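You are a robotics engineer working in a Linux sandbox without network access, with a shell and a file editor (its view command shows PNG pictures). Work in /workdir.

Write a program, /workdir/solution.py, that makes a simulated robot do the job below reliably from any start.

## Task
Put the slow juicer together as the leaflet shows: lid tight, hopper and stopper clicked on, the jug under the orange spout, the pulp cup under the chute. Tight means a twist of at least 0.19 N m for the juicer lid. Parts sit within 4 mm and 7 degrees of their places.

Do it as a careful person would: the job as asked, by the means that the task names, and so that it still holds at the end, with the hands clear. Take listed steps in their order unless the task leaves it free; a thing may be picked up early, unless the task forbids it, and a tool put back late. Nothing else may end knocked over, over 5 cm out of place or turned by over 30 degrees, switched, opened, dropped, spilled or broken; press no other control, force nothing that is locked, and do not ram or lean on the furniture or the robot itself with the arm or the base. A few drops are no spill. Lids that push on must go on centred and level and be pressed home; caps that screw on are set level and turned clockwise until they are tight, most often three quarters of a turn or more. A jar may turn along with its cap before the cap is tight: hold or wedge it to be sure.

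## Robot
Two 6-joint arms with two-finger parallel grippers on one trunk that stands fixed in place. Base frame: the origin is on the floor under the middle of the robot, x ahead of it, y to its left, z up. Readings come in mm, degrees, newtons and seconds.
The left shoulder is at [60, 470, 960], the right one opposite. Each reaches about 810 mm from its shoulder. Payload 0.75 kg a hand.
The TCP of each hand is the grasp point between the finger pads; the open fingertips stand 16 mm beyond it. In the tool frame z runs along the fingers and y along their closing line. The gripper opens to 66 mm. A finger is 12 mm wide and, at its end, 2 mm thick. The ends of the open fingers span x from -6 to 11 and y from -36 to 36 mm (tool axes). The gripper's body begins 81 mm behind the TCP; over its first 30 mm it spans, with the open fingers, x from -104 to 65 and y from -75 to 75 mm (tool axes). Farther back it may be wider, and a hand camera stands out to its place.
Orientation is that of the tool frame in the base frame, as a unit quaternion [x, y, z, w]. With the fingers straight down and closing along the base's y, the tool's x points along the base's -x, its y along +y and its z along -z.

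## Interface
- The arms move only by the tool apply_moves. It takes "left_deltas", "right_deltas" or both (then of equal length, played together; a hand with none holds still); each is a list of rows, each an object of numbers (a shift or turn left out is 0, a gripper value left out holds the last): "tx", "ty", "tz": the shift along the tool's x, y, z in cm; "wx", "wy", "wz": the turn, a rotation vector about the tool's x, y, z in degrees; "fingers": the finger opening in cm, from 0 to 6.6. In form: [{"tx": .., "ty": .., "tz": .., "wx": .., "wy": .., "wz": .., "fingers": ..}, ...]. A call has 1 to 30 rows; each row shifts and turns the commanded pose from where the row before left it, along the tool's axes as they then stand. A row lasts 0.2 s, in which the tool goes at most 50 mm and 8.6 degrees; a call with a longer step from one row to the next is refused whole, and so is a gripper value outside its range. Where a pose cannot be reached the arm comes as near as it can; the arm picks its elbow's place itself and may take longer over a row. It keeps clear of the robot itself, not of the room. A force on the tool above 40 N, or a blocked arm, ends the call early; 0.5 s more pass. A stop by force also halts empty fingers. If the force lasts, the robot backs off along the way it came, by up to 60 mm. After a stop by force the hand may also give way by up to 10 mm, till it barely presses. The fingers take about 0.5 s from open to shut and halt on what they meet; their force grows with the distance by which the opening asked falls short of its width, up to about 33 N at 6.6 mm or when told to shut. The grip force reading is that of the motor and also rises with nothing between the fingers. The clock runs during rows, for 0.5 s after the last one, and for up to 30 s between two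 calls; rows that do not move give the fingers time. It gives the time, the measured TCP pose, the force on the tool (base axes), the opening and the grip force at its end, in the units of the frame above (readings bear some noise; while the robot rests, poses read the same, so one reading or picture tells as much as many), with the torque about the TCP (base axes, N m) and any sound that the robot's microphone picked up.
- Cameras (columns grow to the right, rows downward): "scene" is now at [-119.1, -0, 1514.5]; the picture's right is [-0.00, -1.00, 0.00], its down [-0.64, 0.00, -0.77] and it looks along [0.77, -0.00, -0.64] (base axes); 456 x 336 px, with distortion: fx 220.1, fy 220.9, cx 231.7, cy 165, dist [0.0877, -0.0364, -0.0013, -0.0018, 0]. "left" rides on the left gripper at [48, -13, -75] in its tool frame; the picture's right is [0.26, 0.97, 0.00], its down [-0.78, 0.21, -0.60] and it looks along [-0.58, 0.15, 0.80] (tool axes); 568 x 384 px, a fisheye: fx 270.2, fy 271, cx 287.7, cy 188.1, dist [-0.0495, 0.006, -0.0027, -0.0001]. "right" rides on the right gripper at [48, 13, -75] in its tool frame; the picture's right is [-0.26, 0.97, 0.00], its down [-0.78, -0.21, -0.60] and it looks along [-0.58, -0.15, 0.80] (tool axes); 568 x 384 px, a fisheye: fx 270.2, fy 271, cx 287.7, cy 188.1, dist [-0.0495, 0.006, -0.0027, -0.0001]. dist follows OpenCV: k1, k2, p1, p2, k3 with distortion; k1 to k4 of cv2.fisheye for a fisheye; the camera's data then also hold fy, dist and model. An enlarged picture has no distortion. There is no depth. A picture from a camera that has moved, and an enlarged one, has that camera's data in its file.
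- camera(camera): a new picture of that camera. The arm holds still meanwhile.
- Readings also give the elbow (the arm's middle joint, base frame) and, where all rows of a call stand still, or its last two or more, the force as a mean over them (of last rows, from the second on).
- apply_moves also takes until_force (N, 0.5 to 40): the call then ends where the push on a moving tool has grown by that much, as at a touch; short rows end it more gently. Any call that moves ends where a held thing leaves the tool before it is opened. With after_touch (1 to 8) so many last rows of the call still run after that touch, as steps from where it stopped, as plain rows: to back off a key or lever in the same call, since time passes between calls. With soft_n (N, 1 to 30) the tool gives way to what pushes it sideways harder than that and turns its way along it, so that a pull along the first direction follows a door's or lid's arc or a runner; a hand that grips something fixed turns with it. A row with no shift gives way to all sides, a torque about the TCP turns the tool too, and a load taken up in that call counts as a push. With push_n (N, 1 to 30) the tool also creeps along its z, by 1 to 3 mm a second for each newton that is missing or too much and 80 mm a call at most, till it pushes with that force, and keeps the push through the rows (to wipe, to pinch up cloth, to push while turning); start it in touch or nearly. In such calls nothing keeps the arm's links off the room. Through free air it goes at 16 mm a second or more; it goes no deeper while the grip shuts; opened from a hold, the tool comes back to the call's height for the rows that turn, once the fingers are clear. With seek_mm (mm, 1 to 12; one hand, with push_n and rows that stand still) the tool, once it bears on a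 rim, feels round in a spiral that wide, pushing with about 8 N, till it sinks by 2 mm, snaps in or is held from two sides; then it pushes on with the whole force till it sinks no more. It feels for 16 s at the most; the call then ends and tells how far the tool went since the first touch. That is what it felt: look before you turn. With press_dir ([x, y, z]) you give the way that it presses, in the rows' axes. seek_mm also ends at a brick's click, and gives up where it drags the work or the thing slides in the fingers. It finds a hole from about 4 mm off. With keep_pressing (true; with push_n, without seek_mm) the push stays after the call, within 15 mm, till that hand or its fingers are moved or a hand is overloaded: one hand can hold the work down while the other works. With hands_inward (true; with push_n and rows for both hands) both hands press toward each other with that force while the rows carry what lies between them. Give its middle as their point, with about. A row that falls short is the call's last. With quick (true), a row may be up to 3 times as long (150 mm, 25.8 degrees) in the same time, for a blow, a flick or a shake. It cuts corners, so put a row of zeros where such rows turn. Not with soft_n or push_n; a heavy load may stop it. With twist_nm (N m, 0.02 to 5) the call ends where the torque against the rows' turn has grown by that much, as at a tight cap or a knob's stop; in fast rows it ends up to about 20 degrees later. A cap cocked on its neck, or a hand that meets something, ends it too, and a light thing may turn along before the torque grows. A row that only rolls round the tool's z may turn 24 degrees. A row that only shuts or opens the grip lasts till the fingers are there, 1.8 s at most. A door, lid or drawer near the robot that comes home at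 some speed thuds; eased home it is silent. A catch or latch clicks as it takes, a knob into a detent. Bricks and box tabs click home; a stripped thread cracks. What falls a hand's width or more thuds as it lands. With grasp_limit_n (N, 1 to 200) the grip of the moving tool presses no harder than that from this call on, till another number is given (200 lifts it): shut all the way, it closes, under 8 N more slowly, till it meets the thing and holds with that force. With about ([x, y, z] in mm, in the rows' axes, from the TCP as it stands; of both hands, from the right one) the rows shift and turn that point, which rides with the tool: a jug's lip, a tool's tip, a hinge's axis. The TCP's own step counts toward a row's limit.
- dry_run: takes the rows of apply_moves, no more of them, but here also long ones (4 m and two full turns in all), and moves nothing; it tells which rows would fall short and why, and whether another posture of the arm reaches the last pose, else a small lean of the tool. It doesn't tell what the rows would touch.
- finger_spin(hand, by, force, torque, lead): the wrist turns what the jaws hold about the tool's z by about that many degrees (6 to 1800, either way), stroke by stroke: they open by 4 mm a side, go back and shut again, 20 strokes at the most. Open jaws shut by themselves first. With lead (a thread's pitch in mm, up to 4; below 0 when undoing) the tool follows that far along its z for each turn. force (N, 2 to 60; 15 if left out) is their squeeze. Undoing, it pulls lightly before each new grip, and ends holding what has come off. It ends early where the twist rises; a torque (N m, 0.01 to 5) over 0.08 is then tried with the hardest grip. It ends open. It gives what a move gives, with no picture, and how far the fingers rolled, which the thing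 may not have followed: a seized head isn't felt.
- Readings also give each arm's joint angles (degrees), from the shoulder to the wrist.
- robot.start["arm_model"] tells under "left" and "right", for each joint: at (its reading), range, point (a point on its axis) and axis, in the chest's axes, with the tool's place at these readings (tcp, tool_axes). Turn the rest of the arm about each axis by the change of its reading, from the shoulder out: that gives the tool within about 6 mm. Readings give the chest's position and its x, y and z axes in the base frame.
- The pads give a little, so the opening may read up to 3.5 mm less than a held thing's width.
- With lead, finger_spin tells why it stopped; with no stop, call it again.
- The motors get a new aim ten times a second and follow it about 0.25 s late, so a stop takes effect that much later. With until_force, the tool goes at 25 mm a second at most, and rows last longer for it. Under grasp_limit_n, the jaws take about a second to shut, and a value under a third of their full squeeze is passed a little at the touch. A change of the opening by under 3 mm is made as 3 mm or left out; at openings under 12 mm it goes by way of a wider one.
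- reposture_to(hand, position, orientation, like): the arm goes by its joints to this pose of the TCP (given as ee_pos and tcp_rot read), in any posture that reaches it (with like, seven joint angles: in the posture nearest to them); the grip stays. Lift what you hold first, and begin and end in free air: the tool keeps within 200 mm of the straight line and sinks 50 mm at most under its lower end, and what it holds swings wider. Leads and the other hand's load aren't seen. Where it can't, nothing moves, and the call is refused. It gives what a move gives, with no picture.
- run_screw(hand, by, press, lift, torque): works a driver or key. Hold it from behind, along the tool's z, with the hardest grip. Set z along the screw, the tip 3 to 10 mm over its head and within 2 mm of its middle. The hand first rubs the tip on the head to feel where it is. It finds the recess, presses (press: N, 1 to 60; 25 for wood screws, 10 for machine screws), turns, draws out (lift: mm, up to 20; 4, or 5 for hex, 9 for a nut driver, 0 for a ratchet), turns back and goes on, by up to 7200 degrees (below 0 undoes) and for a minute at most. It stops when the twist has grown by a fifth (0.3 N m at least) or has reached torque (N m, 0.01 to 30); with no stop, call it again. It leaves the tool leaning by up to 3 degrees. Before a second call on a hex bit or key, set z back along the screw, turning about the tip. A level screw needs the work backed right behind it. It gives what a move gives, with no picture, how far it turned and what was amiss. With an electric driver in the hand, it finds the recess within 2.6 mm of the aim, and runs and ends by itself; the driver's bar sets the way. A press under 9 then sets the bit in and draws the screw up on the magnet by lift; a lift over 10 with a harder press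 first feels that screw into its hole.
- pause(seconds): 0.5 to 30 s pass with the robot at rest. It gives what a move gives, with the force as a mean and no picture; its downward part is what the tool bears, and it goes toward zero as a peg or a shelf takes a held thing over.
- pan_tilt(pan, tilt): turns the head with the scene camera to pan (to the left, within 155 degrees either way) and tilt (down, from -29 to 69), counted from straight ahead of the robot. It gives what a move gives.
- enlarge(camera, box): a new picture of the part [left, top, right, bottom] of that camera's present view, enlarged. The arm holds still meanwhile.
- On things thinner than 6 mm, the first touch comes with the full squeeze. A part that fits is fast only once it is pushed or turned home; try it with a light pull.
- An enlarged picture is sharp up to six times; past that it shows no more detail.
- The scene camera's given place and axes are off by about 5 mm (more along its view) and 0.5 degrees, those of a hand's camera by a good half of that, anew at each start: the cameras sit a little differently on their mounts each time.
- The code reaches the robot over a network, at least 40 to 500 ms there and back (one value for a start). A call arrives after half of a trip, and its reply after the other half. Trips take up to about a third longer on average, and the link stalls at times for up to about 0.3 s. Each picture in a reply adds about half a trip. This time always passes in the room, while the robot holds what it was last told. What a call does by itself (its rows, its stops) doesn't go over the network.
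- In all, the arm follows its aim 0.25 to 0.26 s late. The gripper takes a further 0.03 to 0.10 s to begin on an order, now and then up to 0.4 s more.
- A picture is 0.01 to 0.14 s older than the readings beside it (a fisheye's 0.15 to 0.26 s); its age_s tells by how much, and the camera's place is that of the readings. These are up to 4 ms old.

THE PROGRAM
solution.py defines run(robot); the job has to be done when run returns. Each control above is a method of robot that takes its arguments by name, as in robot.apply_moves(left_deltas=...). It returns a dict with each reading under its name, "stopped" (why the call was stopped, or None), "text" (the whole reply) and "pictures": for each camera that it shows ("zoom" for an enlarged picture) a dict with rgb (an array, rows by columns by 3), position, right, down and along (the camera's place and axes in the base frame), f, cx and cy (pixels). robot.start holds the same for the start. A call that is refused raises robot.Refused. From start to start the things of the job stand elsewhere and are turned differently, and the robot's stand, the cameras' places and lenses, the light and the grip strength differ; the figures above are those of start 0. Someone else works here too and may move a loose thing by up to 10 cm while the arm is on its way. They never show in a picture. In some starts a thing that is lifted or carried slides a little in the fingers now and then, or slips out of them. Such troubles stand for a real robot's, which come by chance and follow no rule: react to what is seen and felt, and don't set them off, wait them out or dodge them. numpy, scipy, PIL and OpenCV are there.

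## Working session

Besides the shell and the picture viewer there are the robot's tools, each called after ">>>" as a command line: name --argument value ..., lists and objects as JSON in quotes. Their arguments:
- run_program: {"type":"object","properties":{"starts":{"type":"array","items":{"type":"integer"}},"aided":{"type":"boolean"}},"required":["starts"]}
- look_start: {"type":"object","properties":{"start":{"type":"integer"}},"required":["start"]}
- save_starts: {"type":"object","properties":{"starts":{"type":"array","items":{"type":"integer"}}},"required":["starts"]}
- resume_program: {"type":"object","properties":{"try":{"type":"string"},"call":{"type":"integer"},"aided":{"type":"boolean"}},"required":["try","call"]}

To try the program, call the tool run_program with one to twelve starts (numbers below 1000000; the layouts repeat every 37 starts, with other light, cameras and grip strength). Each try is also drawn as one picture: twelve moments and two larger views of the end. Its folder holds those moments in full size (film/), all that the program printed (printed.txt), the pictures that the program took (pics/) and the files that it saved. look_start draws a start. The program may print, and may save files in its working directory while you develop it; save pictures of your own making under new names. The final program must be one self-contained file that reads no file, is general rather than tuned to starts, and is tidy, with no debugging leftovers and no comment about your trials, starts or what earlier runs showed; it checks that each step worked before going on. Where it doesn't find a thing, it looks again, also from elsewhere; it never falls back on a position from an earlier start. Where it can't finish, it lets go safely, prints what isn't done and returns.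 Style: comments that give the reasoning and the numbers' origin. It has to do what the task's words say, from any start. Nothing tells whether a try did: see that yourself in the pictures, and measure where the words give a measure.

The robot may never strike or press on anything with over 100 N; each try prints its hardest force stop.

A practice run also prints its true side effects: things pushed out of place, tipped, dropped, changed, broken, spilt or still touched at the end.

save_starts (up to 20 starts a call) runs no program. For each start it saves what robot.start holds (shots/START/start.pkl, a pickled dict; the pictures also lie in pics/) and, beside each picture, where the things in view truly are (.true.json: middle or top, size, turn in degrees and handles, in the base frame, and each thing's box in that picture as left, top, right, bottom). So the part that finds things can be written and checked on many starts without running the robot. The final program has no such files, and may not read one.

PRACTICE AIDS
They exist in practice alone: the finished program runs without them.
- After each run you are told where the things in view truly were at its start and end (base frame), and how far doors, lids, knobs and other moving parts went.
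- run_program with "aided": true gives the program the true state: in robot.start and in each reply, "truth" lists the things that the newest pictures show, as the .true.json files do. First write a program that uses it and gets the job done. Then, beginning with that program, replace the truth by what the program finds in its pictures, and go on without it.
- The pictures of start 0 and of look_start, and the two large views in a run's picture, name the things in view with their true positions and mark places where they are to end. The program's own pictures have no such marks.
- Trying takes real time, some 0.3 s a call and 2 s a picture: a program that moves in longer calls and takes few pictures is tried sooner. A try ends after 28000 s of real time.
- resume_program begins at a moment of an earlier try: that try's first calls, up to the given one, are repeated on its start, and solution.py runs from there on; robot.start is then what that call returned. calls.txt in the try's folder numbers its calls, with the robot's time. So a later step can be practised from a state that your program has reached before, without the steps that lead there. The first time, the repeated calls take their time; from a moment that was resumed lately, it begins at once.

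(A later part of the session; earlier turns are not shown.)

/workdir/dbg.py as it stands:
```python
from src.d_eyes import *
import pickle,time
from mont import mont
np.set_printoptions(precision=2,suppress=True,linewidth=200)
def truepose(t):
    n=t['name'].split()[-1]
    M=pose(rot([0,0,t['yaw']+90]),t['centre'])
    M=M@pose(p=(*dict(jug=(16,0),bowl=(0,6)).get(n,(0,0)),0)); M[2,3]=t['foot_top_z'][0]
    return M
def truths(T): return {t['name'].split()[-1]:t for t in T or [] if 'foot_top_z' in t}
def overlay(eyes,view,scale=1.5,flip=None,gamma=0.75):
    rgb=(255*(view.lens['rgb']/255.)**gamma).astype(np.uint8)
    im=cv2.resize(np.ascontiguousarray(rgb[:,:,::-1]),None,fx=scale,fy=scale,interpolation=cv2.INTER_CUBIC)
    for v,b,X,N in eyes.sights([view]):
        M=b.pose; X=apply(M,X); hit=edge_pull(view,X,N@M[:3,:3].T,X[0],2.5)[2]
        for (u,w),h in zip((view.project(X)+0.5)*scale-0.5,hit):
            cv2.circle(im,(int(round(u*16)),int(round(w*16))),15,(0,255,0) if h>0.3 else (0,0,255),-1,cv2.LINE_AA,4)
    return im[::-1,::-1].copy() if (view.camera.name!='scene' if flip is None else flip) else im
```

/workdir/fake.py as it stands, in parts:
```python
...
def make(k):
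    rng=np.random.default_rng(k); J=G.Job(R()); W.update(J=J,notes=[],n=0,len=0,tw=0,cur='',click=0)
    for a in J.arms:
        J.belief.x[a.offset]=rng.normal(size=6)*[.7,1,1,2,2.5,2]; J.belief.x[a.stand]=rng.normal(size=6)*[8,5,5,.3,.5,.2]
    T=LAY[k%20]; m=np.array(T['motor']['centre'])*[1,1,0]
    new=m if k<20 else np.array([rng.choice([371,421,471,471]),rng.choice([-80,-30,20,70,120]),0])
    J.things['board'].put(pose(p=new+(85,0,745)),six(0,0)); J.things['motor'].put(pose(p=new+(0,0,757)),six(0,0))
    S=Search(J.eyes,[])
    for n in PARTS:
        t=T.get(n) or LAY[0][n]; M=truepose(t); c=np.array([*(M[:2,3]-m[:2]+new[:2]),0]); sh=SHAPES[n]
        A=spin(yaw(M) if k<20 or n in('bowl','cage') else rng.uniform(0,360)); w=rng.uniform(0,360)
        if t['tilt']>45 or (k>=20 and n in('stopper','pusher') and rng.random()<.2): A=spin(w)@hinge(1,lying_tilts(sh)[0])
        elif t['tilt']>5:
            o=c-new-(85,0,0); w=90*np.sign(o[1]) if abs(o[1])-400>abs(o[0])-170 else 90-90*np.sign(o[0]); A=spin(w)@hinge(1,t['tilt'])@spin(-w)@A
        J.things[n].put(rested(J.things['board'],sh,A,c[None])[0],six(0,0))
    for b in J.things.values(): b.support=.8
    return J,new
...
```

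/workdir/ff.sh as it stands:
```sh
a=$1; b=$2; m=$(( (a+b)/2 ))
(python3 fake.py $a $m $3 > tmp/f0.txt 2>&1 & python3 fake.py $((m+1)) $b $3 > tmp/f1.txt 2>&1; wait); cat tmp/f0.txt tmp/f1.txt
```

```bash
cd /workdir; sed -i "s/if t\['tilt'\]>45 or (k>=20/if t['tilt']>45 or (k>=100 and n==('cup','jug','strainer','auger','hopper','cage')[k%6]) or (100>k>=20/" fake.py; sed -i 's/^F.Hands.survey=.*/F.Hands.survey=lambda s:[s.rest(a) for a in s.arms]/' fake.py; time python3 fake.py 0 1 | cut -c1-200; time bash ff.sh 100 117 | cut -c1-260
```

```text
0 [421 -30] 245 6s siev>[ -35 -225]; stop>[-65  95]
1 [421 120] 247 10s siev>[ -35 -225]; stop>[ -65 -180]; hopper r 8
100 [471 120] 254 6s siev>[ -35 -225]; stop>[ -65 -180]; hopp>[ -30 -245]
101 [371 120] 246 9s siev>[ -35 -225]; stop>[ -65 -180]
102 [421  70] 248 22s siev>[ -10 -250]; stop>[ -65 -180]
103 [471  20] 12 5s !!jug: there is no way to bring the jug to its place.
104 [471 120] 245 10s stop>[ -65 -180]; hopp>[ -30 -245]
105 [421 -30] 246 31s stop>[-65 195]; auge>[-46 214]
106 [371  70] 246 16s siev>[ -35 -225]; stop>[ -65 -230]
107 [471  70] 238 16s stop>[ -65 -205]
108 [471  70] 83 19s auge>[-46 339]; auge>[ 54 214]; !!cup: there is no way to bring the cup to its place.
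109 [471 -30] 246 14s siev>[ 115 -100]; stop>[-65 170]
110 [371 -30] 233 24s stop>[-65 170]; stopper r 7
111 [471 120] 274 51s siev>[ -35 -225]; stop>[ -65 -180]; auge>[ 29 314]; auge>[-21 339]; hopp>[ -30 -245]
112 [421 -80] 206 36s siev>[ -35 -250]; stop>[-65 145]; !!hopper: there is no way to bring the hopper to its place.
113 [471 -30] 239 9s stop>[-65 170]
114 [371 -30] 29 51s stop>[ 35 195]; push>[-50 185]; auge>[79 89]; !!cup: there is no way to bring the cup to its place.
115 [471 120] 12 10s !!jug: there is no way to bring the jug to its place.
116 [471 -80] 246 9s siev>[  15 -250]; stop>[-65 145]
117 [471 -80] 255 16s siev>[  40 -250]; stop>[-65 170]; auger l 30; auge>[-46 339]
real	0m18.055s
user	0m17.828s
sys	0m0.188s

real	3m41.953s
user	5m53.368s
sys	0m0.744s
```

```bash
cd /workdir && ls && cat solution.py && cat build.py && wc -l src/*.py
```

```text
__pycache__
ba.py
ba2.py
build.py
dbg.py
dev.py
ed.py
exp.py
fake.py
ff.sh
fitarm.py
fitfinger.py
harness.py
lg.sh
lint.py
lst.py
models0.py
mont.py
off.py
override.py
ovl.py
pics
py
runs
see.py
sends.py
shots
show.py
solution.py
src
start0
tmp
trace_job.py
import os, sys
os.environ['OMP_NUM_THREADS']=os.environ['OPENBLAS_NUM_THREADS']='1'
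sys.path.insert(0,'/workdir')
from trace_job import *
def run(robot):
    main(robot,troubles=9)
"concatenate src into one file"
import re,sys
out=[]
for n in 'a_geo b_parts c_arm d_eyes d_find e_plan f_moves g_job'.split():
    L=[l for l in open(f'/workdir/src/{n}.py').read().split('\n') if not l.startswith('from src') and not re.search(r'\bLOG\d?\(',l)]
    out.append('\n'.join(L).strip('\n'))
s='\n\n\n'.join(out)+'\n'
compile(s,'solution','exec')
open(sys.argv[1] if len(sys.argv)>1 else '/workdir/solution.py','w').write(s)
print(len(s.split('\n')),'lines; long:',[i+1 for i,l in enumerate(s.split('\n')) if len(l)>120])
   430 src/a_geo.py
   115 src/b_parts.py
   333 src/c_arm.py
   199 src/d_eyes.py
   181 src/d_find.py
   227 src/e_plan.py
   301 src/f_moves.py
   398 src/g_job.py
    12 src/z_log.py
  2196 total
```

```bash
cd /workdir && python3 build.py tmp/built.py && wc tmp/built.py && sed -n 1,330p tmp/built.py
```

```text
2186 lines; long: []
  2185  14509 113546 tmp/built.py
"""Puts the slow juicer together in the leaflet's order.

The arms' readings are off by more than the parts' fits allow, so nothing is placed by the readings alone. Each
thing, finger and camera has a believed pose. At every look the edges of their measured shapes are laid onto the
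pictures, which corrects the poses and the arms' errors together. A part is taken, lined up over its place by such
looks, lowered, let go and looked at again. What is amiss raises Trouble: the hands are emptied and drawn back, what
is missing is looked for, and the step is begun anew.
"""
import functools
import itertools
from dataclasses import dataclass

import cv2
import numpy as np
from scipy.spatial import ConvexHull
from scipy.spatial.transform import Rotation

# ----------------------------------------------------------------------------
# Poses: 4 x 4 matrices, mm and degrees
# ----------------------------------------------------------------------------

UP = np.array([0.0, 0.0, 1.0])


def pose(R=np.eye(3), p=(0, 0, 0)):
    M = np.eye(4)
    M[:3, :3], M[:3, 3] = R, p
    return M


def inv(M):
    return pose(M[:3, :3].T, -M[:3, :3].T @ M[:3, 3])


def hinge(axis, angle):
    """Turns about x, y or z (0, 1, 2), for one angle or an array of them."""
    a = np.radians(angle)
    M = np.zeros(np.shape(a) + (4, 4)) + np.eye(4)
    i, j = (axis + 1) % 3, (axis + 2) % 3
    M[..., i, i], M[..., i, j], M[..., j, i], M[..., j, j] = np.cos(a), -np.sin(a), np.sin(a), np.cos(a)
    return M


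def rot(v):
    """Rotation matrix of a rotation vector."""
    return cv2.Rodrigues(np.radians(v))[0]


def rotvec(R):
    return Rotation.from_matrix(R).as_rotvec(degrees=True)


def spin(angle):
    return hinge(2, angle)


def apply(M, P):
    """Points P carried by the pose M; a stack of poses gives a stack of point sets."""
    shift = M[:3, 3] if M.ndim == 2 else M[..., None, :3, 3]
    return np.asarray(P, float) @ np.swapaxes(M[..., :3, :3], -1, -2) + shift


def shifted(M, d):
    return pose(p=d) @ M


def nudged(M, twist):
    """M shifted by twist[:3] and turned about its own origin by twist[3:] (base axes)."""
    return pose(rot(twist[3:]) @ M[:3, :3], M[:3, 3] + twist[:3])


def carry(p):
    """Turns a twist about the point p into the same motion as a twist about the origin."""
    return np.block([[np.eye(3), np.radians(np.cross(np.eye(3), p))], [np.zeros((3, 3)), np.eye(3)]])


def gap(A, B):
    """The twist that takes A to B."""
    return np.r_[B[:3, 3] - A[:3, 3], rotvec(B[:3, :3] @ A[:3, :3].T)]


def norm(v):
    return np.sqrt(np.sum(np.square(v), axis=-1))


def unit(v):
    return v / np.maximum(norm(v), 1e-9)[..., None]


def lean(M):
    """Angle between a part's axis and the vertical."""
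    return np.degrees(np.arccos(np.clip(M[2, 2], -1, 1)))


def yaw(M):
    return np.degrees(np.arctan2(M[1, 0] - M[0, 1], M[0, 0] + M[1, 1]))


def wrap(angle, period=360):
    return (angle + period / 2) % period - period / 2


# ----------------------------------------------------------------------------
# Solids. Each tells the distance of points from it (for clearance and for what
# hides what) and the edges that an eye sees of it: points, the direction
# across the edge, and whether the edge is an outline or a crease.
# ----------------------------------------------------------------------------

def spaced(a, b, step):
    n = max(1, int(round(np.linalg.norm(b - a) / step)))
    return a + (b - a) * ((np.arange(n) + 0.5) / n)[:, None]


class Lathe:
    """A turned solid. The (r, z) profile runs counter-clockwise; a third value marks a crease that shows."""

    CELL, PAD = 0.5, 12

    def __init__(self, profile, at=(0, 0, 0), clear=False):
        self.rz = np.array([p[:2] for p in profile], float)
        self.creased = np.array([len(p) > 2 for p in profile])
        self.at, self.clear = np.array(at, float), clear
        d = np.roll(self.rz, -1, 0) - self.rz
        self.normal = unit(d[:, ::-1] * [1, -1])
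        before = np.roll(d, 1, 0)
        self.convex = before[:, 0] * d[:, 1] - before[:, 1] * d[:, 0] > 0
        self.low, self.high = np.array([0, self.rz[:, 1].min() - self.PAD]), self.rz.max(0) + self.PAD
        grid = np.stack(np.meshgrid(*[np.arange(a, b + 1, self.CELL) for a, b in zip(self.low, self.high)],
                                    indexing="ij"), -1)
        far, inside = np.full(grid.shape[:2], 1e9), np.zeros(grid.shape[:2], bool)
        for a, e in zip(self.rz, d):
            q = grid - a
            if a[0] > 0 or e[0] != 0:
                far = np.minimum(far, norm(q - np.clip(q @ e / (e @ e), 0, 1)[..., None] * e))
            if e[1] != 0:
                t = (q[..., 1] + 1e-6) / e[1]
                inside ^= (t >= 0) & (t < 1) & (q[..., 0] < t * e[0])
        self.table = np.where(inside, -far, far)
        r = self.rz[:, 0].max()
        self.box = self.at + np.array([[-r, -r, self.rz[:, 1].min()], [r, r, self.rz[:, 1].max()]])

    def dist(self, P):
        P = P - self.at
        r, z = np.hypot(P[..., 0], P[..., 1]), P[..., 2]
        rc, zc = np.minimum(r, self.high[0]), np.clip(z, self.low[1], self.high[1])
        i, j = (rc / self.CELL + 0.5).astype(int), ((zc - self.low[1]) / self.CELL + 0.5).astype(int)
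        return self.table[i, j] + np.hypot(r - rc, z - zc)

    def skin(self, step):
        rings = [ring(r, z, step)[0] for a, b in zip(self.rz, np.roll(self.rz, -1, 0))
                 for r, z in np.vstack([a, spaced(a, b, step)[1:]]) if r > 0]
        return np.vstack(rings) + self.at

    def edges(self, eye, step):
        eye, out = eye - self.at, []
        for i, (r, z) in enumerate(self.rz):
            na, nb = self.normal[i - 1], self.normal[i]
            if r > 0 and (self.convex[i] or self.creased[i]):
                X, radial = ring(r, z, step)
                view = eye - X
                flat = np.sum(view * radial, 1)
                fa, fb = na[0] * flat + na[1] * view[:, 2] > 0, nb[0] * flat + nb[1] * view[:, 2] > 0
                outline = (fa != fb) & self.convex[i]
                keep = outline | (self.creased[i] & (fa & fb | self.clear))
                N = unit(np.cross(np.cross(UP, radial), view))
                N *= np.sign(np.sum(N * ((na + nb)[0] * radial + (na + nb)[1] * UP), 1))[:, None]
                out.append((X[keep], N[keep], outline[keep]))
            if nb[0] > 0.05:
                cos = (nb[0] * r - nb[1] * (eye[2] - z)) / (nb[0] * np.hypot(*eye[:2]) + 1e-9)
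                if abs(cos) < 1:
                    rz = spaced(self.rz[i], self.rz[(i + 1) % len(self.rz)], step)
                    for a in np.arctan2(eye[1], eye[0]) + np.arccos(cos) * np.array([-1, 1]):
                        axes = np.array([[np.cos(a), np.sin(a), 0], UP])
                        out.append((rz @ axes, np.tile(nb @ axes, (len(rz), 1)), np.ones(len(rz), bool)))
        X, N, outline = map(np.concatenate, zip(*out))
        return X + self.at, N, outline


def ring(r, z, step):
    a = np.linspace(0, 2 * np.pi, max(8, int(2 * np.pi * r / step)), endpoint=False)
    radial = np.c_[np.cos(a), np.sin(a), 0 * a]
    return radial * r + z * UP, radial


class Hull:
    """A convex solid round some corners, grown by a rounding radius."""

    clear = False

    def __init__(self, corners, radius=0.0, creases=False):
        self.corners, self.radius, self.creases = np.array(corners, float), radius, creases
        hull = ConvexHull(self.corners)
        self.planes = np.unique(hull.equations.round(6), axis=0)
        self.lines = [(self.corners[np.intersect1d(hull.simplices[f], hull.simplices[g])],
                       hull.equations[f, :3], hull.equations[g, :3])
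                      for f in range(len(hull.simplices)) for g in hull.neighbors[f]
                      if f < g and hull.equations[f, :3] @ hull.equations[g, :3] < 0.9999]
        self.box = np.array([self.corners.min(0) - radius, self.corners.max(0) + radius])

    def dist(self, P):
        return (P @ self.planes[:, :3].T + self.planes[:, 3]).max(-1) - self.radius

    def skin(self, step):
        points = [np.vstack([ends, spaced(*ends, step)]) + self.radius * unit(na + nb) for ends, na, nb in self.lines]
        grid = np.array(list(itertools.product(*[spaced(a[None], b[None], step)[:, 0] for a, b in self.box.T])))
        depth = grid @ self.planes[:, :3].T + self.planes[:, 3] - self.radius
        onto_faces = grid - depth.max(1)[:, None] * self.planes[depth.argmax(1), :3]
        return np.vstack(points + [onto_faces[(np.abs(depth.max(1)) < step * 0.6) & (self.dist(onto_faces) < 0.1)]])

    def edges(self, eye, step):
        out = []
        for (a, b), na, nb in self.lines:
            facing = int(na @ (eye - a) > 0) + int(nb @ (eye - a) > 0)
            if facing == 1 or (facing == 2 and self.creases):
                X = spaced(a, b, step)
                N = unit(np.cross(b - a, eye - a))
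                N = N * np.sign(N @ (na + nb))
                out.append((X + self.radius * (N if facing == 1 else unit(na + nb)), np.tile(N, (len(X), 1)),
                            np.full(len(X), facing == 1)))
        return tuple(map(np.concatenate, zip(*out))) if out else (np.zeros((0, 3)), np.zeros((0, 3)), np.zeros(0, bool))


def block(xs, ys, zs, radius=0.0, creases=False):
    return Hull(list(itertools.product(*[(a + radius, b - radius) for a, b in (xs, ys, zs)])), radius, creases)


class Wire:
    """A round rod along a path."""

    clear = False

    def __init__(self, path, radius):
        self.path, self.radius = np.array(path, float), radius
        self.box = np.array([self.path.min(0) - radius, self.path.max(0) + radius])

    def dist(self, P):
        d = 1e9
        for a, b in zip(self.path, self.path[1:]):
            q, e = P - a, b - a
            d = np.minimum(d, norm(q - np.clip(q @ e / (e @ e), 0, 1)[..., None] * e))
        return d - self.radius

    def skin(self, step):
        middle = np.vstack([spaced(a, b, step) for a, b in zip(self.path, self.path[1:])])
        return np.vstack([middle + self.radius * d for d in np.vstack([np.eye(3), -np.eye(3)])])

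    def edges(self, eye, step):
        out = []
        for a, b in zip(self.path, self.path[1:]):
            X = spaced(a, b, step)
            N = np.tile(unit(np.cross(b - a, eye - a)), (len(X), 1))
            out += [(X + s * self.radius * N, s * N, np.ones(len(X), bool)) for s in (-1, 1)]
        return tuple(map(np.concatenate, zip(*out)))


class Shape:
    """A rigid thing made of solids."""

    def __init__(self, *solids):
        self.solids, self.skins = solids, {}
        boxes = np.vstack([s.box for s in solids])
        self.box = np.array([boxes.min(0), boxes.max(0)])
        self.middle, self.reach = self.box.mean(0), norm(self.box[1] - self.box[0]) / 2

    def dist(self, P):
        return np.min([s.dist(P) for s in self.solids], 0)

    def skin(self, step):
        """Points on the surface, about one to each cube of this size."""
        if step not in self.skins:
            P = np.vstack([s.skin(step) for s in self.solids])
            P = P[np.argsort(-norm(P - self.middle))]
            self.skins[step] = P[np.unique(np.round(P / step), axis=0, return_index=True)[1]]
        return self.skins[step]

    def edges(self, eye, step):
        found = [s.edges(eye, step) for s in self.solids]
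        which = np.concatenate([np.full(len(f[0]), k) for k, f in enumerate(found)])
        return (*map(np.concatenate, zip(*found)), which)

    def hides(self, P, eye, grow=-0.4, which=None):
        """Which points lie behind this shape (grown by so many mm), seen from the eye.

        For the shape's own edges, `which` names the solid of each: a convex one cannot hide its own.
        A clear solid shows itself and what is in it, but through both its walls an edge is too faint.
        """
        hidden = np.zeros(len(P), bool)
        ray = eye - P
        length = norm(ray)
        ray = ray / length[:, None] + 1e-12
        for index, solid in enumerate(self.solids):
            if solid.clear and which is not None:
                continue
            t = (solid.box[:, None] + max(grow, 0) * np.array([-1, 1])[:, None, None] - P) / ray
            t0, t1 = np.maximum(t.min(0).max(1), 0), np.minimum(t.max(0).min(1), length)
            liable = (norm(P[:, :2]) > solid.box[1, 0] + 3 if solid.clear
                      else (which != index) | isinstance(solid, Lathe))
            k = np.nonzero((t0 < t1) & ~hidden & liable)[0]
            if len(k) == 0:
                continue
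            if isinstance(solid, Hull):
                rate = ray[k] @ solid.planes[:, :3].T
                cut = (solid.radius + grow - solid.planes[:, 3] - P[k] @ solid.planes[:, :3].T) / rate
                hidden[k] = (np.maximum(np.where(rate < 0, cut, 0).max(1), t0[k])
                             < np.minimum(np.where(rate > 0, cut, 1e9).min(1), t1[k]))
                continue
            t = t0[k]
            while len(k):  # step along the rays by the free distance, 1.5 mm at least
                d = solid.dist(P[k] + t[:, None] * ray[k]) - grow
                hidden[k[d < 0]] = True
                t = t + np.maximum(d, 1.5)
                go_on = (d >= 0) & (t < t1[k])
                k, t = k[go_on], t[go_on]
        return hidden


# ----------------------------------------------------------------------------
# Pictures
# ----------------------------------------------------------------------------

class View:
    """A picture with its lens and its camera's pose."""

    def __init__(self, picture):
        self.lens = picture
        axes = np.array([picture["right"], picture["down"], picture["along"]]).T
        self.pose = pose(Rotation.from_matrix(axes).as_matrix(), picture["position"])
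        rgb = cv2.GaussianBlur(np.asarray(picture["rgb"], np.float32), (0, 0), 0.8)
        self.size = np.array(rgb.shape[1::-1])
        # Logarithms make an edge equally strong in any light; the offset keeps the grain of dark pixels small.
```

```bash
cd /workdir && sed -n 330,720p tmp/built.py
```

```text
        # Logarithms make an edge equally strong in any light; the offset keeps the grain of dark pixels small.
        r, g, b = np.log(rgb + 25).transpose(2, 0, 1)
        self.tones = np.dstack([(r + g + b) / 3, 1.5 * (b - r), 2.5 * (g - (r + b) / 2)])
        corner = norm(np.maximum([picture["cx"], picture["cy"]], self.size - [picture["cx"], picture["cy"]]))
        self.half_angle = 1.15 if picture.get("model") == "fisheye" else np.arctan(corner / picture["f"])
        self.camera, self.on_camera, self.maps = None, None, {}

    def mount(self, camera, given):
        """Ties the view to a camera's body; `given` is where the robot reckoned that camera to be."""
        self.camera, self.on_camera = camera, inv(given) @ self.pose
        return self

    def follow(self):
        """Takes the pose that is now believed of the camera."""
        self.pose = self.camera.pose @ self.on_camera

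    def project(self, P):
        x, y, z = np.moveaxis(apply(inv(self.pose), P), -1, 0)
        lens = self.lens
        if lens.get("model") == "fisheye":
            r = np.hypot(x, y)
            angle = np.arctan2(r, z)
            scale = angle * np.polyval([*lens["dist"][::-1], 1], angle ** 2) / np.maximum(r, 1e-9)
            x, y = x * scale, y * scale
        else:
            z = np.maximum(z, 1e-3)
            x, y = x / z, y / z
            if "dist" in lens:
                k1, k2, p1, p2, k3 = lens["dist"]
                r2 = np.minimum(x * x + y * y, 2.5)
                scale = np.polyval([k3, k2, k1, 1], r2)
                x, y = (x * scale + 2 * p1 * x * y + p2 * (r2 + 2 * x * x),
                        y * scale + 2 * p2 * x * y + p1 * (r2 + 2 * y * y))
        return np.stack([lens["f"] * x + lens["cx"], lens.get("fy", lens["f"]) * y + lens["cy"]], -1)

    def shows(self, uv, margin=3):
        inside = np.all((uv > margin) & (uv < self.size - 1 - margin), -1)
        if self.lens.get("model") == "fisheye":  # the lens's round image ends about 280 px from its middle
            inside &= norm(uv - [self.lens["cx"], self.lens["cy"]]) < 272 - margin
        return inside

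    def sample(self, uv, image=None):
        flat = uv.reshape(-1, uv.shape[-2], 2).astype(np.float32)
        out = cv2.remap(self.tones if image is None else image, flat, None, cv2.INTER_LINEAR,
                        borderMode=cv2.BORDER_REPLICATE)
        return out.reshape(*uv.shape[:-1], -1)

    def across(self, X, N):
        """Pixels of edge points, the unit direction across the edge, and pixels per mm along it."""
        uv = self.project(X)
        g = (self.project(X + 0.2 * N) - uv) / 0.2
        return uv, unit(g), norm(g)

    def strength(self, uv, d, reach):
        """How strong an edge lies at each half pixel within reach across the given ones."""
        s = np.arange(-reach - 1, reach + 1.25, 0.5)
        line = uv[:, None] + s[:, None] * d[:, None]
        side = 1.5 * (d[:, ::-1] * [1, -1])[:, None]
        a, b, c = self.sample(line - side), self.sample(line), self.sample(line + side)
        mean = (a + b + c) / 3
        slope = mean[:, 2:] - mean[:, :-2]
        # What changes along the edge is texture or an edge that crosses this one.
        return s[1:-1], np.maximum(norm(slope) - 0.2 * norm(c - a)[:, 1:-1], 0)

    def match(self, X, N, reach):
        """For each edge point of a model: how many mm along N the picture has that edge, and how surely."""
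        uv, d, scale = self.across(X, N)
        s, power = self.strength(uv, d, reach)
        peak = (power[:, 1:-1] >= power[:, :-2]) & (power[:, 1:-1] > power[:, 2:])
        merit = np.where(peak, power[:, 1:-1] / (power[:, 1:-1] + 0.08), 0) * np.exp(-(s[1:-1] / reach) ** 2)
        row, k = np.arange(len(X)), merit.argmax(1) + 1
        a, b, c = power[row, k - 1], power[row, k], power[row, k + 1]
        px = s[k] + 0.25 * (a - c) / np.minimum(a - 2 * b + c, -1e-6)
        sure = np.where(merit.max(1) > 0, b ** 2 / (b ** 2 + 0.035 ** 2), 0)
        return np.clip(px, -reach, reach) / scale, scale, sure

    def edge_maps(self, slack):
        """Per direction (8 over half a turn): how near each pixel is to an edge, less the clutter around it."""
        if slack not in self.maps:
            gx, gy = (cv2.Sobel(self.tones, cv2.CV_32F, *o, scale=1 / 8) for o in ((1, 0), (0, 1)))
            xx, xy, yy = (gx * gx).sum(2), (gx * gy).sum(2), (gy * gy).sum(2)
            maps = []
            for a in np.arange(8) * np.pi / 8:
                c, s = np.float32(np.cos(a)), np.float32(np.sin(a))
                on = np.maximum(c * c * xx + 2 * c * s * xy + s * s * yy, 0)
                power = np.maximum(np.sqrt(on) - 2 * np.sqrt(np.maximum(xx + yy - on, 0)), 0) ** 2
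                power = cv2.dilate(power / (power + 0.04 ** 2), np.ones((2 * (slack // 2) + 1,) * 2))
                maps.append(cv2.GaussianBlur(power, (0, 0), 0.6 * slack) - 0.7 * cv2.blur(power, (8 * slack + 9,) * 2))
            self.maps[slack] = np.array(maps)
        return self.maps[slack]

    def agreement(self, maps, uv, d):
        """Mean of edge maps at pixels uv (..., n, 2), whose edges face the directions d (n, 2)."""
        bins = np.round(np.arctan2(d[..., 1], d[..., 0]) * 8 / np.pi).astype(int) % 8
        u, v = (np.clip(uv[..., k] + 0.5, 0, self.size[k] - 1).astype(int) for k in (0, 1))
        return maps[bins, v, u].mean(-1)

    def likeness(self, tone):
        """How near each pixel is to this colour, from 0 to 1. The scales are about twice the scatter between lights."""
        return np.exp(-0.5 * np.sum(np.square((self.tones - np.float32(tone)) / np.float32([0.4, 0.35, 0.3])), -1))


# ----------------------------------------------------------------------------
# The things. Each has its origin under the middle of its foot, z up its axis and
# x, y as the robot's when it is turned as the leaflet shows. The sizes were
# measured by fitting these outlines to close-up pictures (good to about 0.3 mm).
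# ----------------------------------------------------------------------------

C = "crease"
TABLE = 745  # the height of the table's top


def post(azimuth, half_width):
    """One of the four uprights of the cage."""
    return Hull(apply(spin(azimuth), block((51.2, 54.2), (-half_width, half_width), (7.5, 50)).corners))


SHAPES = {
    "board": Shape(block((-170, 170), (-400, 400), (0, 12), 1.5, creases=True)),
    "motor": Shape(Lathe([(0, 0), (64, 0), (67.8, 4), (68.1, 14, C), (62, 117, C), (61.8, 123), (61, 124.2),
                          (0, 124.2)]),
                   block((-14.7, 14.7), (-14.7, 14.7), (122, 134.4), 2.5),
                   Lathe([(0, 130), (6, 130), (6, 157.3), (2.8, 162, C), (0, 162)])),
    "cup": Shape(Lathe([(0, 0), (31, 0), (32.9, 1.3), (35.9, 100, C), (33.9, 100, C), (30.8, 3), (0, 3)])),
    "jug": Shape(Lathe([(0, 0), (36.7, 0, C), (40.1, 92, C), (37.9, 92, C), (34.5, 3), (0, 3)], clear=True),
                 Wire([(-41, 0, 76.4), (-57.3, 0, 76), (-62, 0, 73.5), (-65.3, 0, 67.2), (-64.7, 0, 34.3),
                       (-62.2, 0, 27.2), (-56.7, 0, 22.8), (-39, 0, 21)], 5)),
    "sieve": Shape(Lathe([(0, 0), (15, 0), (26.5, 8.8), (34, 20.5), (42.3, 20.5), (42.3, 29.7, C), (32.4, 29.9, C),
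                          (32.4, 20.5, C), (25.5, 9.5), (14.5, 1.5), (0, 1.5)])),
    "bowl": Shape(Lathe([(16, 0), (59.6, 0, C), (60.1, 78, C), (56.4, 78, C), (56.6, 6), (16, 6)], clear=True),
                  Lathe([(59.8, 60), (61.1, 60), (61.1, 63.2), (59.8, 63.2)]),
                  block((-15.4, 15.4), (59.6, 103.5), (0.4, 23.2), 2.5),
                  block((-7.7, 7.7), (-95.8, -59.5), (0.2, 15.4), 2),
                  Lathe([(6.8, 0), (11.1, 0), (11.2, 21.5, C), (6.8, 21.8, C)], at=(0, -105, 0))),
    "stopper": Shape(Lathe([(0, 0), (4.5, 0), (6.3, 2), (6.3, 11.5), (12, 11.5), (12, 25.8), (10.6, 28, C), (0, 28)])),
    "cage": Shape(Lathe([(50.4, 50), (54.8, 50.3), (54.8, 61.8, C), (50.3, 62, C)]),
                  Lathe([(50.4, 0), (54.5, 0), (54.6, 7.5, C), (50.3, 7.9, C)]),
                  post(-45, 4), post(135, 4), post(45, 3.5), post(-135, 3.5)),
    "strainer": Shape(Lathe([(33.1, 0), (35.8, 0), (36.7, 7.3), (47, 57), (48, 63.3), (54.5, 63.3), (54.5, 68),
                             (45.8, 68, C), (44.4, 55.5), (34.5, 7.3)])),
    "auger": Shape(Lathe([(0, 0), (29.5, 0), (31.4, 20), (26.3, 39.7), (19.3, 51.2), (8.3, 60), (8.4, 72.6),
                          (7, 75, C), (0, 75)])),
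    "lid": Shape(Lathe([(61.5, 0), (64.1, 0), (64.3, 14.4), (62.5, 16.6, C), (27.5, 16.6), (24.3, 18.5, C),
                        (24.2, 74, C), (20.5, 74, C), (20.5, 13), (61.5, 13)])),
    "hopper": Shape(Lathe([(25, 0), (29.2, 0), (29.3, 13.1), (33.2, 15), (47.1, 37.8), (47.2, 50, C), (43.9, 50, C),
                           (44, 39), (30.5, 16.9, C), (21.3, 16.9, C), (21.3, 14), (25, 14)])),
    "pusher": Shape(Lathe([(0, 0), (17.5, 0), (19.6, 2), (19.4, 52), (26.7, 52), (26.9, 56.3, C), (12.6, 59.8, C),
                           (12, 92), (14.9, 94.8), (12.9, 101, C), (0, 101)])),
}


# Mean colours in the terms of View.tones (lightness, blueness, greenness), less that of the board.
# The plainest come first: they are looked for in this order, and what is found explains its edges away.
COLOURS = {"motor": (-0.4, 0.5, -0.15), "lid": (-0.6, 0.75, -0.15), "cup": (-0.9, 0.6, -0.15),
           "sieve": (-0.6, 0.7, -0.2), "strainer": (-0.8, 0.35, -0.15), "pusher": (-0.95, 0.3, -0.2),
           "hopper": (0, 0.4, -0.15), "auger": (-0.75, -0.45, -0.1), "cage": (0.05, 0.35, -0.15),
           "bowl": (-0.25, 0.25, -0.15), "jug": (-0.25, 0.2, -0.15), "stopper": (-0.45, 0.35, 1.1)}
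ORANGE = (-0.6, -1.3, 0)  # the last solid of the jug, the bowl and the cage, which shows how they are turned


def finger_shape(side):
    """One finger in the tool frame, with y counted from the middle of its tip's inner face."""
    def slices(*rows):
        return Hull([(x, side * y, z) for z, xs, ys in rows for x in xs for y in ys])

    return Shape(slices((16, (-1.2, 8.4), (0.1, 1.6)), (-38, (-20, 19.2), (5.1, 25.2))),
                 slices((-34, (-19, 19), (4.7, 24)), (-47, (-24, 27), (5, 27)), (-58, (-24, 27), (5, 27)),
                        (-60, (-17, 18), (3, 27)), (-82, (-17, 18), (3, 27))))


FINGERS = {side: finger_shape(side) for side in (1, -1)}
# The rail, the wrist, the housing on the tool's -x side and the hand camera on its +x side.
HAND = Shape(block((-26, 26), (-76, 76), (-113, -81)), block((-32, 32), (-32, 32), (-225, -100)),
             block((-104, -26), (-26, 26), (-142, -81)), block((26, 66), (-28, 28), (-102, -72)))

# The beam that bears the shoulders, with the margin that the robot keeps from it (mapped by dry_run).
BEAM = Shape(block((-200, 192), (-700, 700), (0, 846), 15))

# A thing that has gone missing may be anywhere in this disc round its old place: 100 mm off, and as large as the lid.
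HAZE = Shape(Hull(np.vstack([ring(170, z, 90)[0] for z in (TABLE, TABLE + 115)])))

# The leaflet stands behind the board; this is the room kept free for it, in the board's frame.
LEAFLET = Shape(Hull([(x, y, z) for x, z in ((195, 0), (420, 0), (270, 290), (330, 290)) for y in (-240, 260)]))


@dataclass
class Part:
    """How a part is held and where it belongs."""

    base: str        # the thing that it goes onto or beside
    seat: tuple      # where its foot belongs, in the frame of that thing
    lead: float      # how far it goes down from the first rim that it must pass
    radius: float    # it is pinched by its wall at this radius (0: it is taken round its middle) ...
    height: float    # ... and height,
    width: float     # where it is this thick
    taper: float = 0.0   # and leans outward by so many degrees
    period: float = 0.0  # after how many degrees it looks the same again (0: it is round)
    drop: float = 0.0    # how far it is let fall where the fingers cannot follow it
    proud: float = 0.0   # how far above its seat it stays until it is screwed or pressed home
    under: str = ""      # once this other part is in place, it cannot be taken up again


# In the leaflet's order. The places of the cup and the jug are scaled from its view from above.
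PARTS = {
    "cup": Part("motor", (0, 110, 0), 0, 34.6, 88, 2, taper=1.8),
    "jug": Part("motor", (0, -114, 0), 0, 38.7, 80, 2.2, taper=2.1, period=360, under="bowl"),
    "sieve": Part("jug", (0, 0, 71.5), 21, 37.4, 28.5, 10, drop=3, under="bowl"),
    "bowl": Part("motor", (0, 0, 125), 38, 58.3, 69, 3.7, period=360, under="stopper"),
    "stopper": Part("bowl", (0, -105, 10.3), 11.5, 0, 21, 24, proud=1),
    "cage": Part("bowl", (0, 0, 8), 70, 52.6, 58, 4.5, period=180, drop=23, under="strainer"),
    "strainer": Part("bowl", (0, 0, 8), 70, 50.2, 66, 8.7, drop=14, under="auger"),
    "auger": Part("bowl", (0, 0, 10.2), 68, 0, 68, 16.7, under="lid"),
    "lid": Part("bowl", (0, 0, 64), 14, 0, 50, 48.5, proud=7, under="hopper"),
    "hopper": Part("lid", (0, 0, 60), 14, 45.6, 44, 3.3, proud=1, under="pusher"),
    "pusher": Part("hopper", (0, 0, -35), 52, 0, 92, 26.5),
}


# ----------------------------------------------------------------------------
# What is believed. The errors of the arms and the cameras and the places of the
# things share one covariance, so that every picture improves all of them.
# ----------------------------------------------------------------------------

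class Trouble(Exception):
    """A step did not go as planned."""


def six(mm, degrees):
    return np.repeat([mm, degrees], 3).astype(float)


class Belief:
    def __init__(self):
        self.x, self.cov = np.zeros(0), np.zeros((0, 0))

    def add(self, sd):
        slot = slice(len(self.x), len(self.x) + len(sd))
        self.x, self.cov = np.pad(self.x, (0, len(sd))), np.pad(self.cov, (0, len(sd)))
        self.loosen(slot, sd)
        return slot

    def loosen(self, slot, sd, keep=1.0):
        """Lets these values drift by sd; only the share `keep` of what was known of them stays."""
        self.x[slot] *= keep
        self.cov[slot] *= keep
        self.cov[:, slot] *= keep
        self.cov[slot, slot] += np.diag(np.square(sd))

    def tell(self, rows, miss, sd):
        """Takes in that rows @ x is `miss` more than believed, give or take sd."""
        gain = self.cov @ rows.T @ np.linalg.inv(rows @ self.cov @ rows.T + np.diag(np.square(sd)))
        self.x, self.cov = self.x + gain @ miss, self.cov - gain @ rows @ self.cov


class Body:
    """A thing, a finger or a camera. It stands in the room or rides on an arm (its parent)."""

    def __init__(self, belief, name, shape=None):
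        self.belief, self.name, self.shape = belief, name, shape
        self.slot = belief.add(np.zeros(6))
        self.parent = self.local = None
        self.support = 0.0  # the share of its edges that the last look at it confirmed

    def put(self, M, sd):
        self.parent, self.local = None, M
        self.belief.loosen(self.slot, sd, keep=0)

    def forget(self):
        self.parent = self.local = None

    def ride(self, parent):
        """Goes over to another parent. Where it is, and how surely, stays the same."""
        M, before, change = self.pose, self.motion(), np.eye(len(self.belief.x))
        self.parent, self.local = parent, inv(parent.pose) @ M if parent else M
        self.belief.x[self.slot] = 0
        after = self.motion()
        change[self.slot] += np.linalg.solve(after[:, self.slot], before - after)
        self.belief.cov = change @ self.belief.cov @ change.T

    def shake(self, sd, about=None):
        """Allows that it has shifted and turned by sd, about its foot or a point in its parent's frame."""
        A = carry(np.zeros(3) if about is None else about - self.relative[:3, 3]) * sd
        self.belief.cov[self.slot, self.slot] += A @ A.T

    def settle(self, M, sd):
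        """Takes in that it has come to rest at M in its parent's frame."""
        self.belief.tell(np.eye(len(self.belief.x))[self.slot], gap(self.relative, M), sd)

    @property
    def known(self):
        return self.local is not None and (not isinstance(self.parent, Body) or self.parent.known)

    @property
    def relative(self):
        if self.local is None:
            raise Trouble(f"the {self.name} is not where it was")
        return nudged(self.local, self.belief.x[self.slot])

    @property
    def pose(self):
        return self.parent.pose @ self.relative if self.parent else self.relative

    def motion(self):
        """How the believed values move this body: 6 rows, a twist about the origin."""
        rows = self.parent.motion() if self.parent else np.zeros((6, len(self.belief.x)))
        R = self.parent.pose[:3, :3] if self.parent else np.eye(3)
        rows[:, self.slot] = carry(self.pose[:3, 3]) @ np.kron(np.eye(2), R)
        return rows


# ----------------------------------------------------------------------------
# The arms. Angles used here: the arm's azimuth, the upper arm from the vertical,
# the elbow from straight, and the wrist's roll, pitch and roll.
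# ----------------------------------------------------------------------------

AXES = np.s_[np.arange(6), :3, [2, 1, 1, 2, 1, 2]]  # picks each joint's axis from the stack of their frames


class Arm:
    # Inside the joints' ranges, and away from the straight elbow and wrist, where the arm is hard to steer.
    LOW, HIGH = np.array([-165, -70, 14, -135, 8, -170]), np.array([165, 80, 158, 135, 120, 170])
    # Friction holds each joint this far short of its aim (measured by moving to and fro in small steps).
    DRAG = np.array([0.17, 0.95, 0.45, 0.27, 0.32, 0.22])
    # A joint comes to rest this far from where it is sent, since it sticks and slips (the scatter of small steps).
    JERK = np.array([0.09, 0.14, 0.35, 0.22, 0.22, 0.18])
    # N m for each degree that a joint is kept from its aim (measured by pressing a fingertip on the board).
    STIFFNESS = np.array([2.0, 4.3, 4.5, 1.0, 2.3, 0.6])
    # Play in the gears, which the readings do not show (the scatter left when the hand camera checks them).
    PLAY = np.array([0.12, 0.15, 0.2, 0.3, 0.3, 0.3])

    def __init__(self, robot, side, belief):
        self.robot, self.side, self.belief = robot, side, belief
        model = robot.start["arm_model"][side]
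        joints = np.array([*model["point"], model["tcp"]]) + robot.start["chest position"]
        self.shoulder = joints[1]
        self.links = norm(joints[[3, 5, 7]] - joints[[1, 3, 5]])
        q = self.angles(pose(np.transpose(model["tool_axes"]), joints[7]))
        self.sense = np.sign(np.sum(np.delete(model["axis"], 2, 0) * np.array(self.frames(q))[AXES], 1))
        self.zero = q - self.sense * np.delete(model["at"], 2)
        # The true tool is off the read one by an offset in each joint, the play, and a shift and lean of the whole.
        self.offset, self.play = belief.add([1, 1.5, 1.5, 2.5, 3, 2.5]), belief.add(self.PLAY)
        self.stand = belief.add([10, 6, 6, 0.4, 0.7, 0.2])
        self.fingers = {s: Body(belief, "finger", FINGERS[s]) for s in FINGERS}
        self.camera, self.held, self.taken_from, self.snapped = Body(belief, side), None, None, False
        self.read(robot.start)
        self.aim, self.bias, self.drag = self.q.copy(), np.zeros(6), self.DRAG.copy()
        self.lag_cov = np.array([np.diag([0.3, 0.2 * d]) ** 2 for d in self.DRAG])
        self.camera.parent = self
        self.camera.local = inv(self.tool(self.q)) @ View(robot.start["pictures"][side]).pose
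        belief.loosen(self.camera.slot, six(3, 0.3))

    def read(self, reply):
        # The angles are read to 0.1 degree, which is 1 mm at the tool; the TCP's reading is ten times finer.
        q, tcp = self.sense * np.delete(reply[self.side + "_joint angles"], 2) + self.zero, reply[self.side + "_ee_pos"]
        levers = (self.tool(q + 0.01 * np.eye(6)) - self.tool(q))[:, :3, 3].T / 0.01
        self.q = q + levers.T @ np.linalg.solve(levers @ levers.T + 4 * np.eye(3), tcp - self.tool(q)[:3, 3])
        self.opening = reply[self.side + "_finger_gap"]
        for s, finger in self.fingers.items():
            finger.parent, finger.local = self, pose(p=(0, s * self.opening / 2, 0))

    def frames(self, q):
        """The frame after each joint, and the tool's."""
        q, M, out = np.asarray(q, float), pose(p=self.shoulder), []
        for k, (axis, length) in enumerate(zip((2, 1, 1, 2, 1, 2), (0, *self.links[:2], 0, 0, self.links[2]))):
            out.append(M @ hinge(axis, q[..., k]))
            M = out[-1] @ pose(p=length * UP)
        return out + [M]

    def tool(self, q):
        return self.frames(q)[-1]

    def angles(self, H):
        """The angles that put the tool at H (or at a stack of poses), elbow up."""
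        upper, fore, hand = self.links
        w = H[..., :3, 3] - hand * H[..., :3, 2] - self.shoulder
        cos = (norm(w) ** 2 - upper ** 2 - fore ** 2) / (2 * upper * fore)
        elbow = np.arccos(np.clip(cos, -1, 1))
        rise = np.arctan2(norm(w[..., :2]), w[..., 2]) - np.arctan2(fore * np.sin(elbow), upper + fore * np.cos(elbow))
        q = np.degrees([np.arctan2(w[..., 1], w[..., 0]), rise, elbow])
        W = hinge(1, -q[1] - q[2]) @ spin(-q[0]) @ H
        wrist = np.degrees([np.arctan2(W[..., 1, 2], W[..., 0, 2]), np.arccos(np.clip(W[..., 2, 2], -1, 1)),
                            np.arctan2(W[..., 2, 1], -W[..., 2, 0])])
        return np.moveaxis(np.concatenate([q, wrist]), 0, -1)

    def errors(self):
        x, base = self.belief.x, pose(p=self.shoulder)
        return x[self.offset] + x[self.play], nudged(base, x[self.stand]) @ inv(base)

    def true(self, q):
        """Where the tool is believed to be when the arm reads q."""
        joints, stand = self.errors()
```

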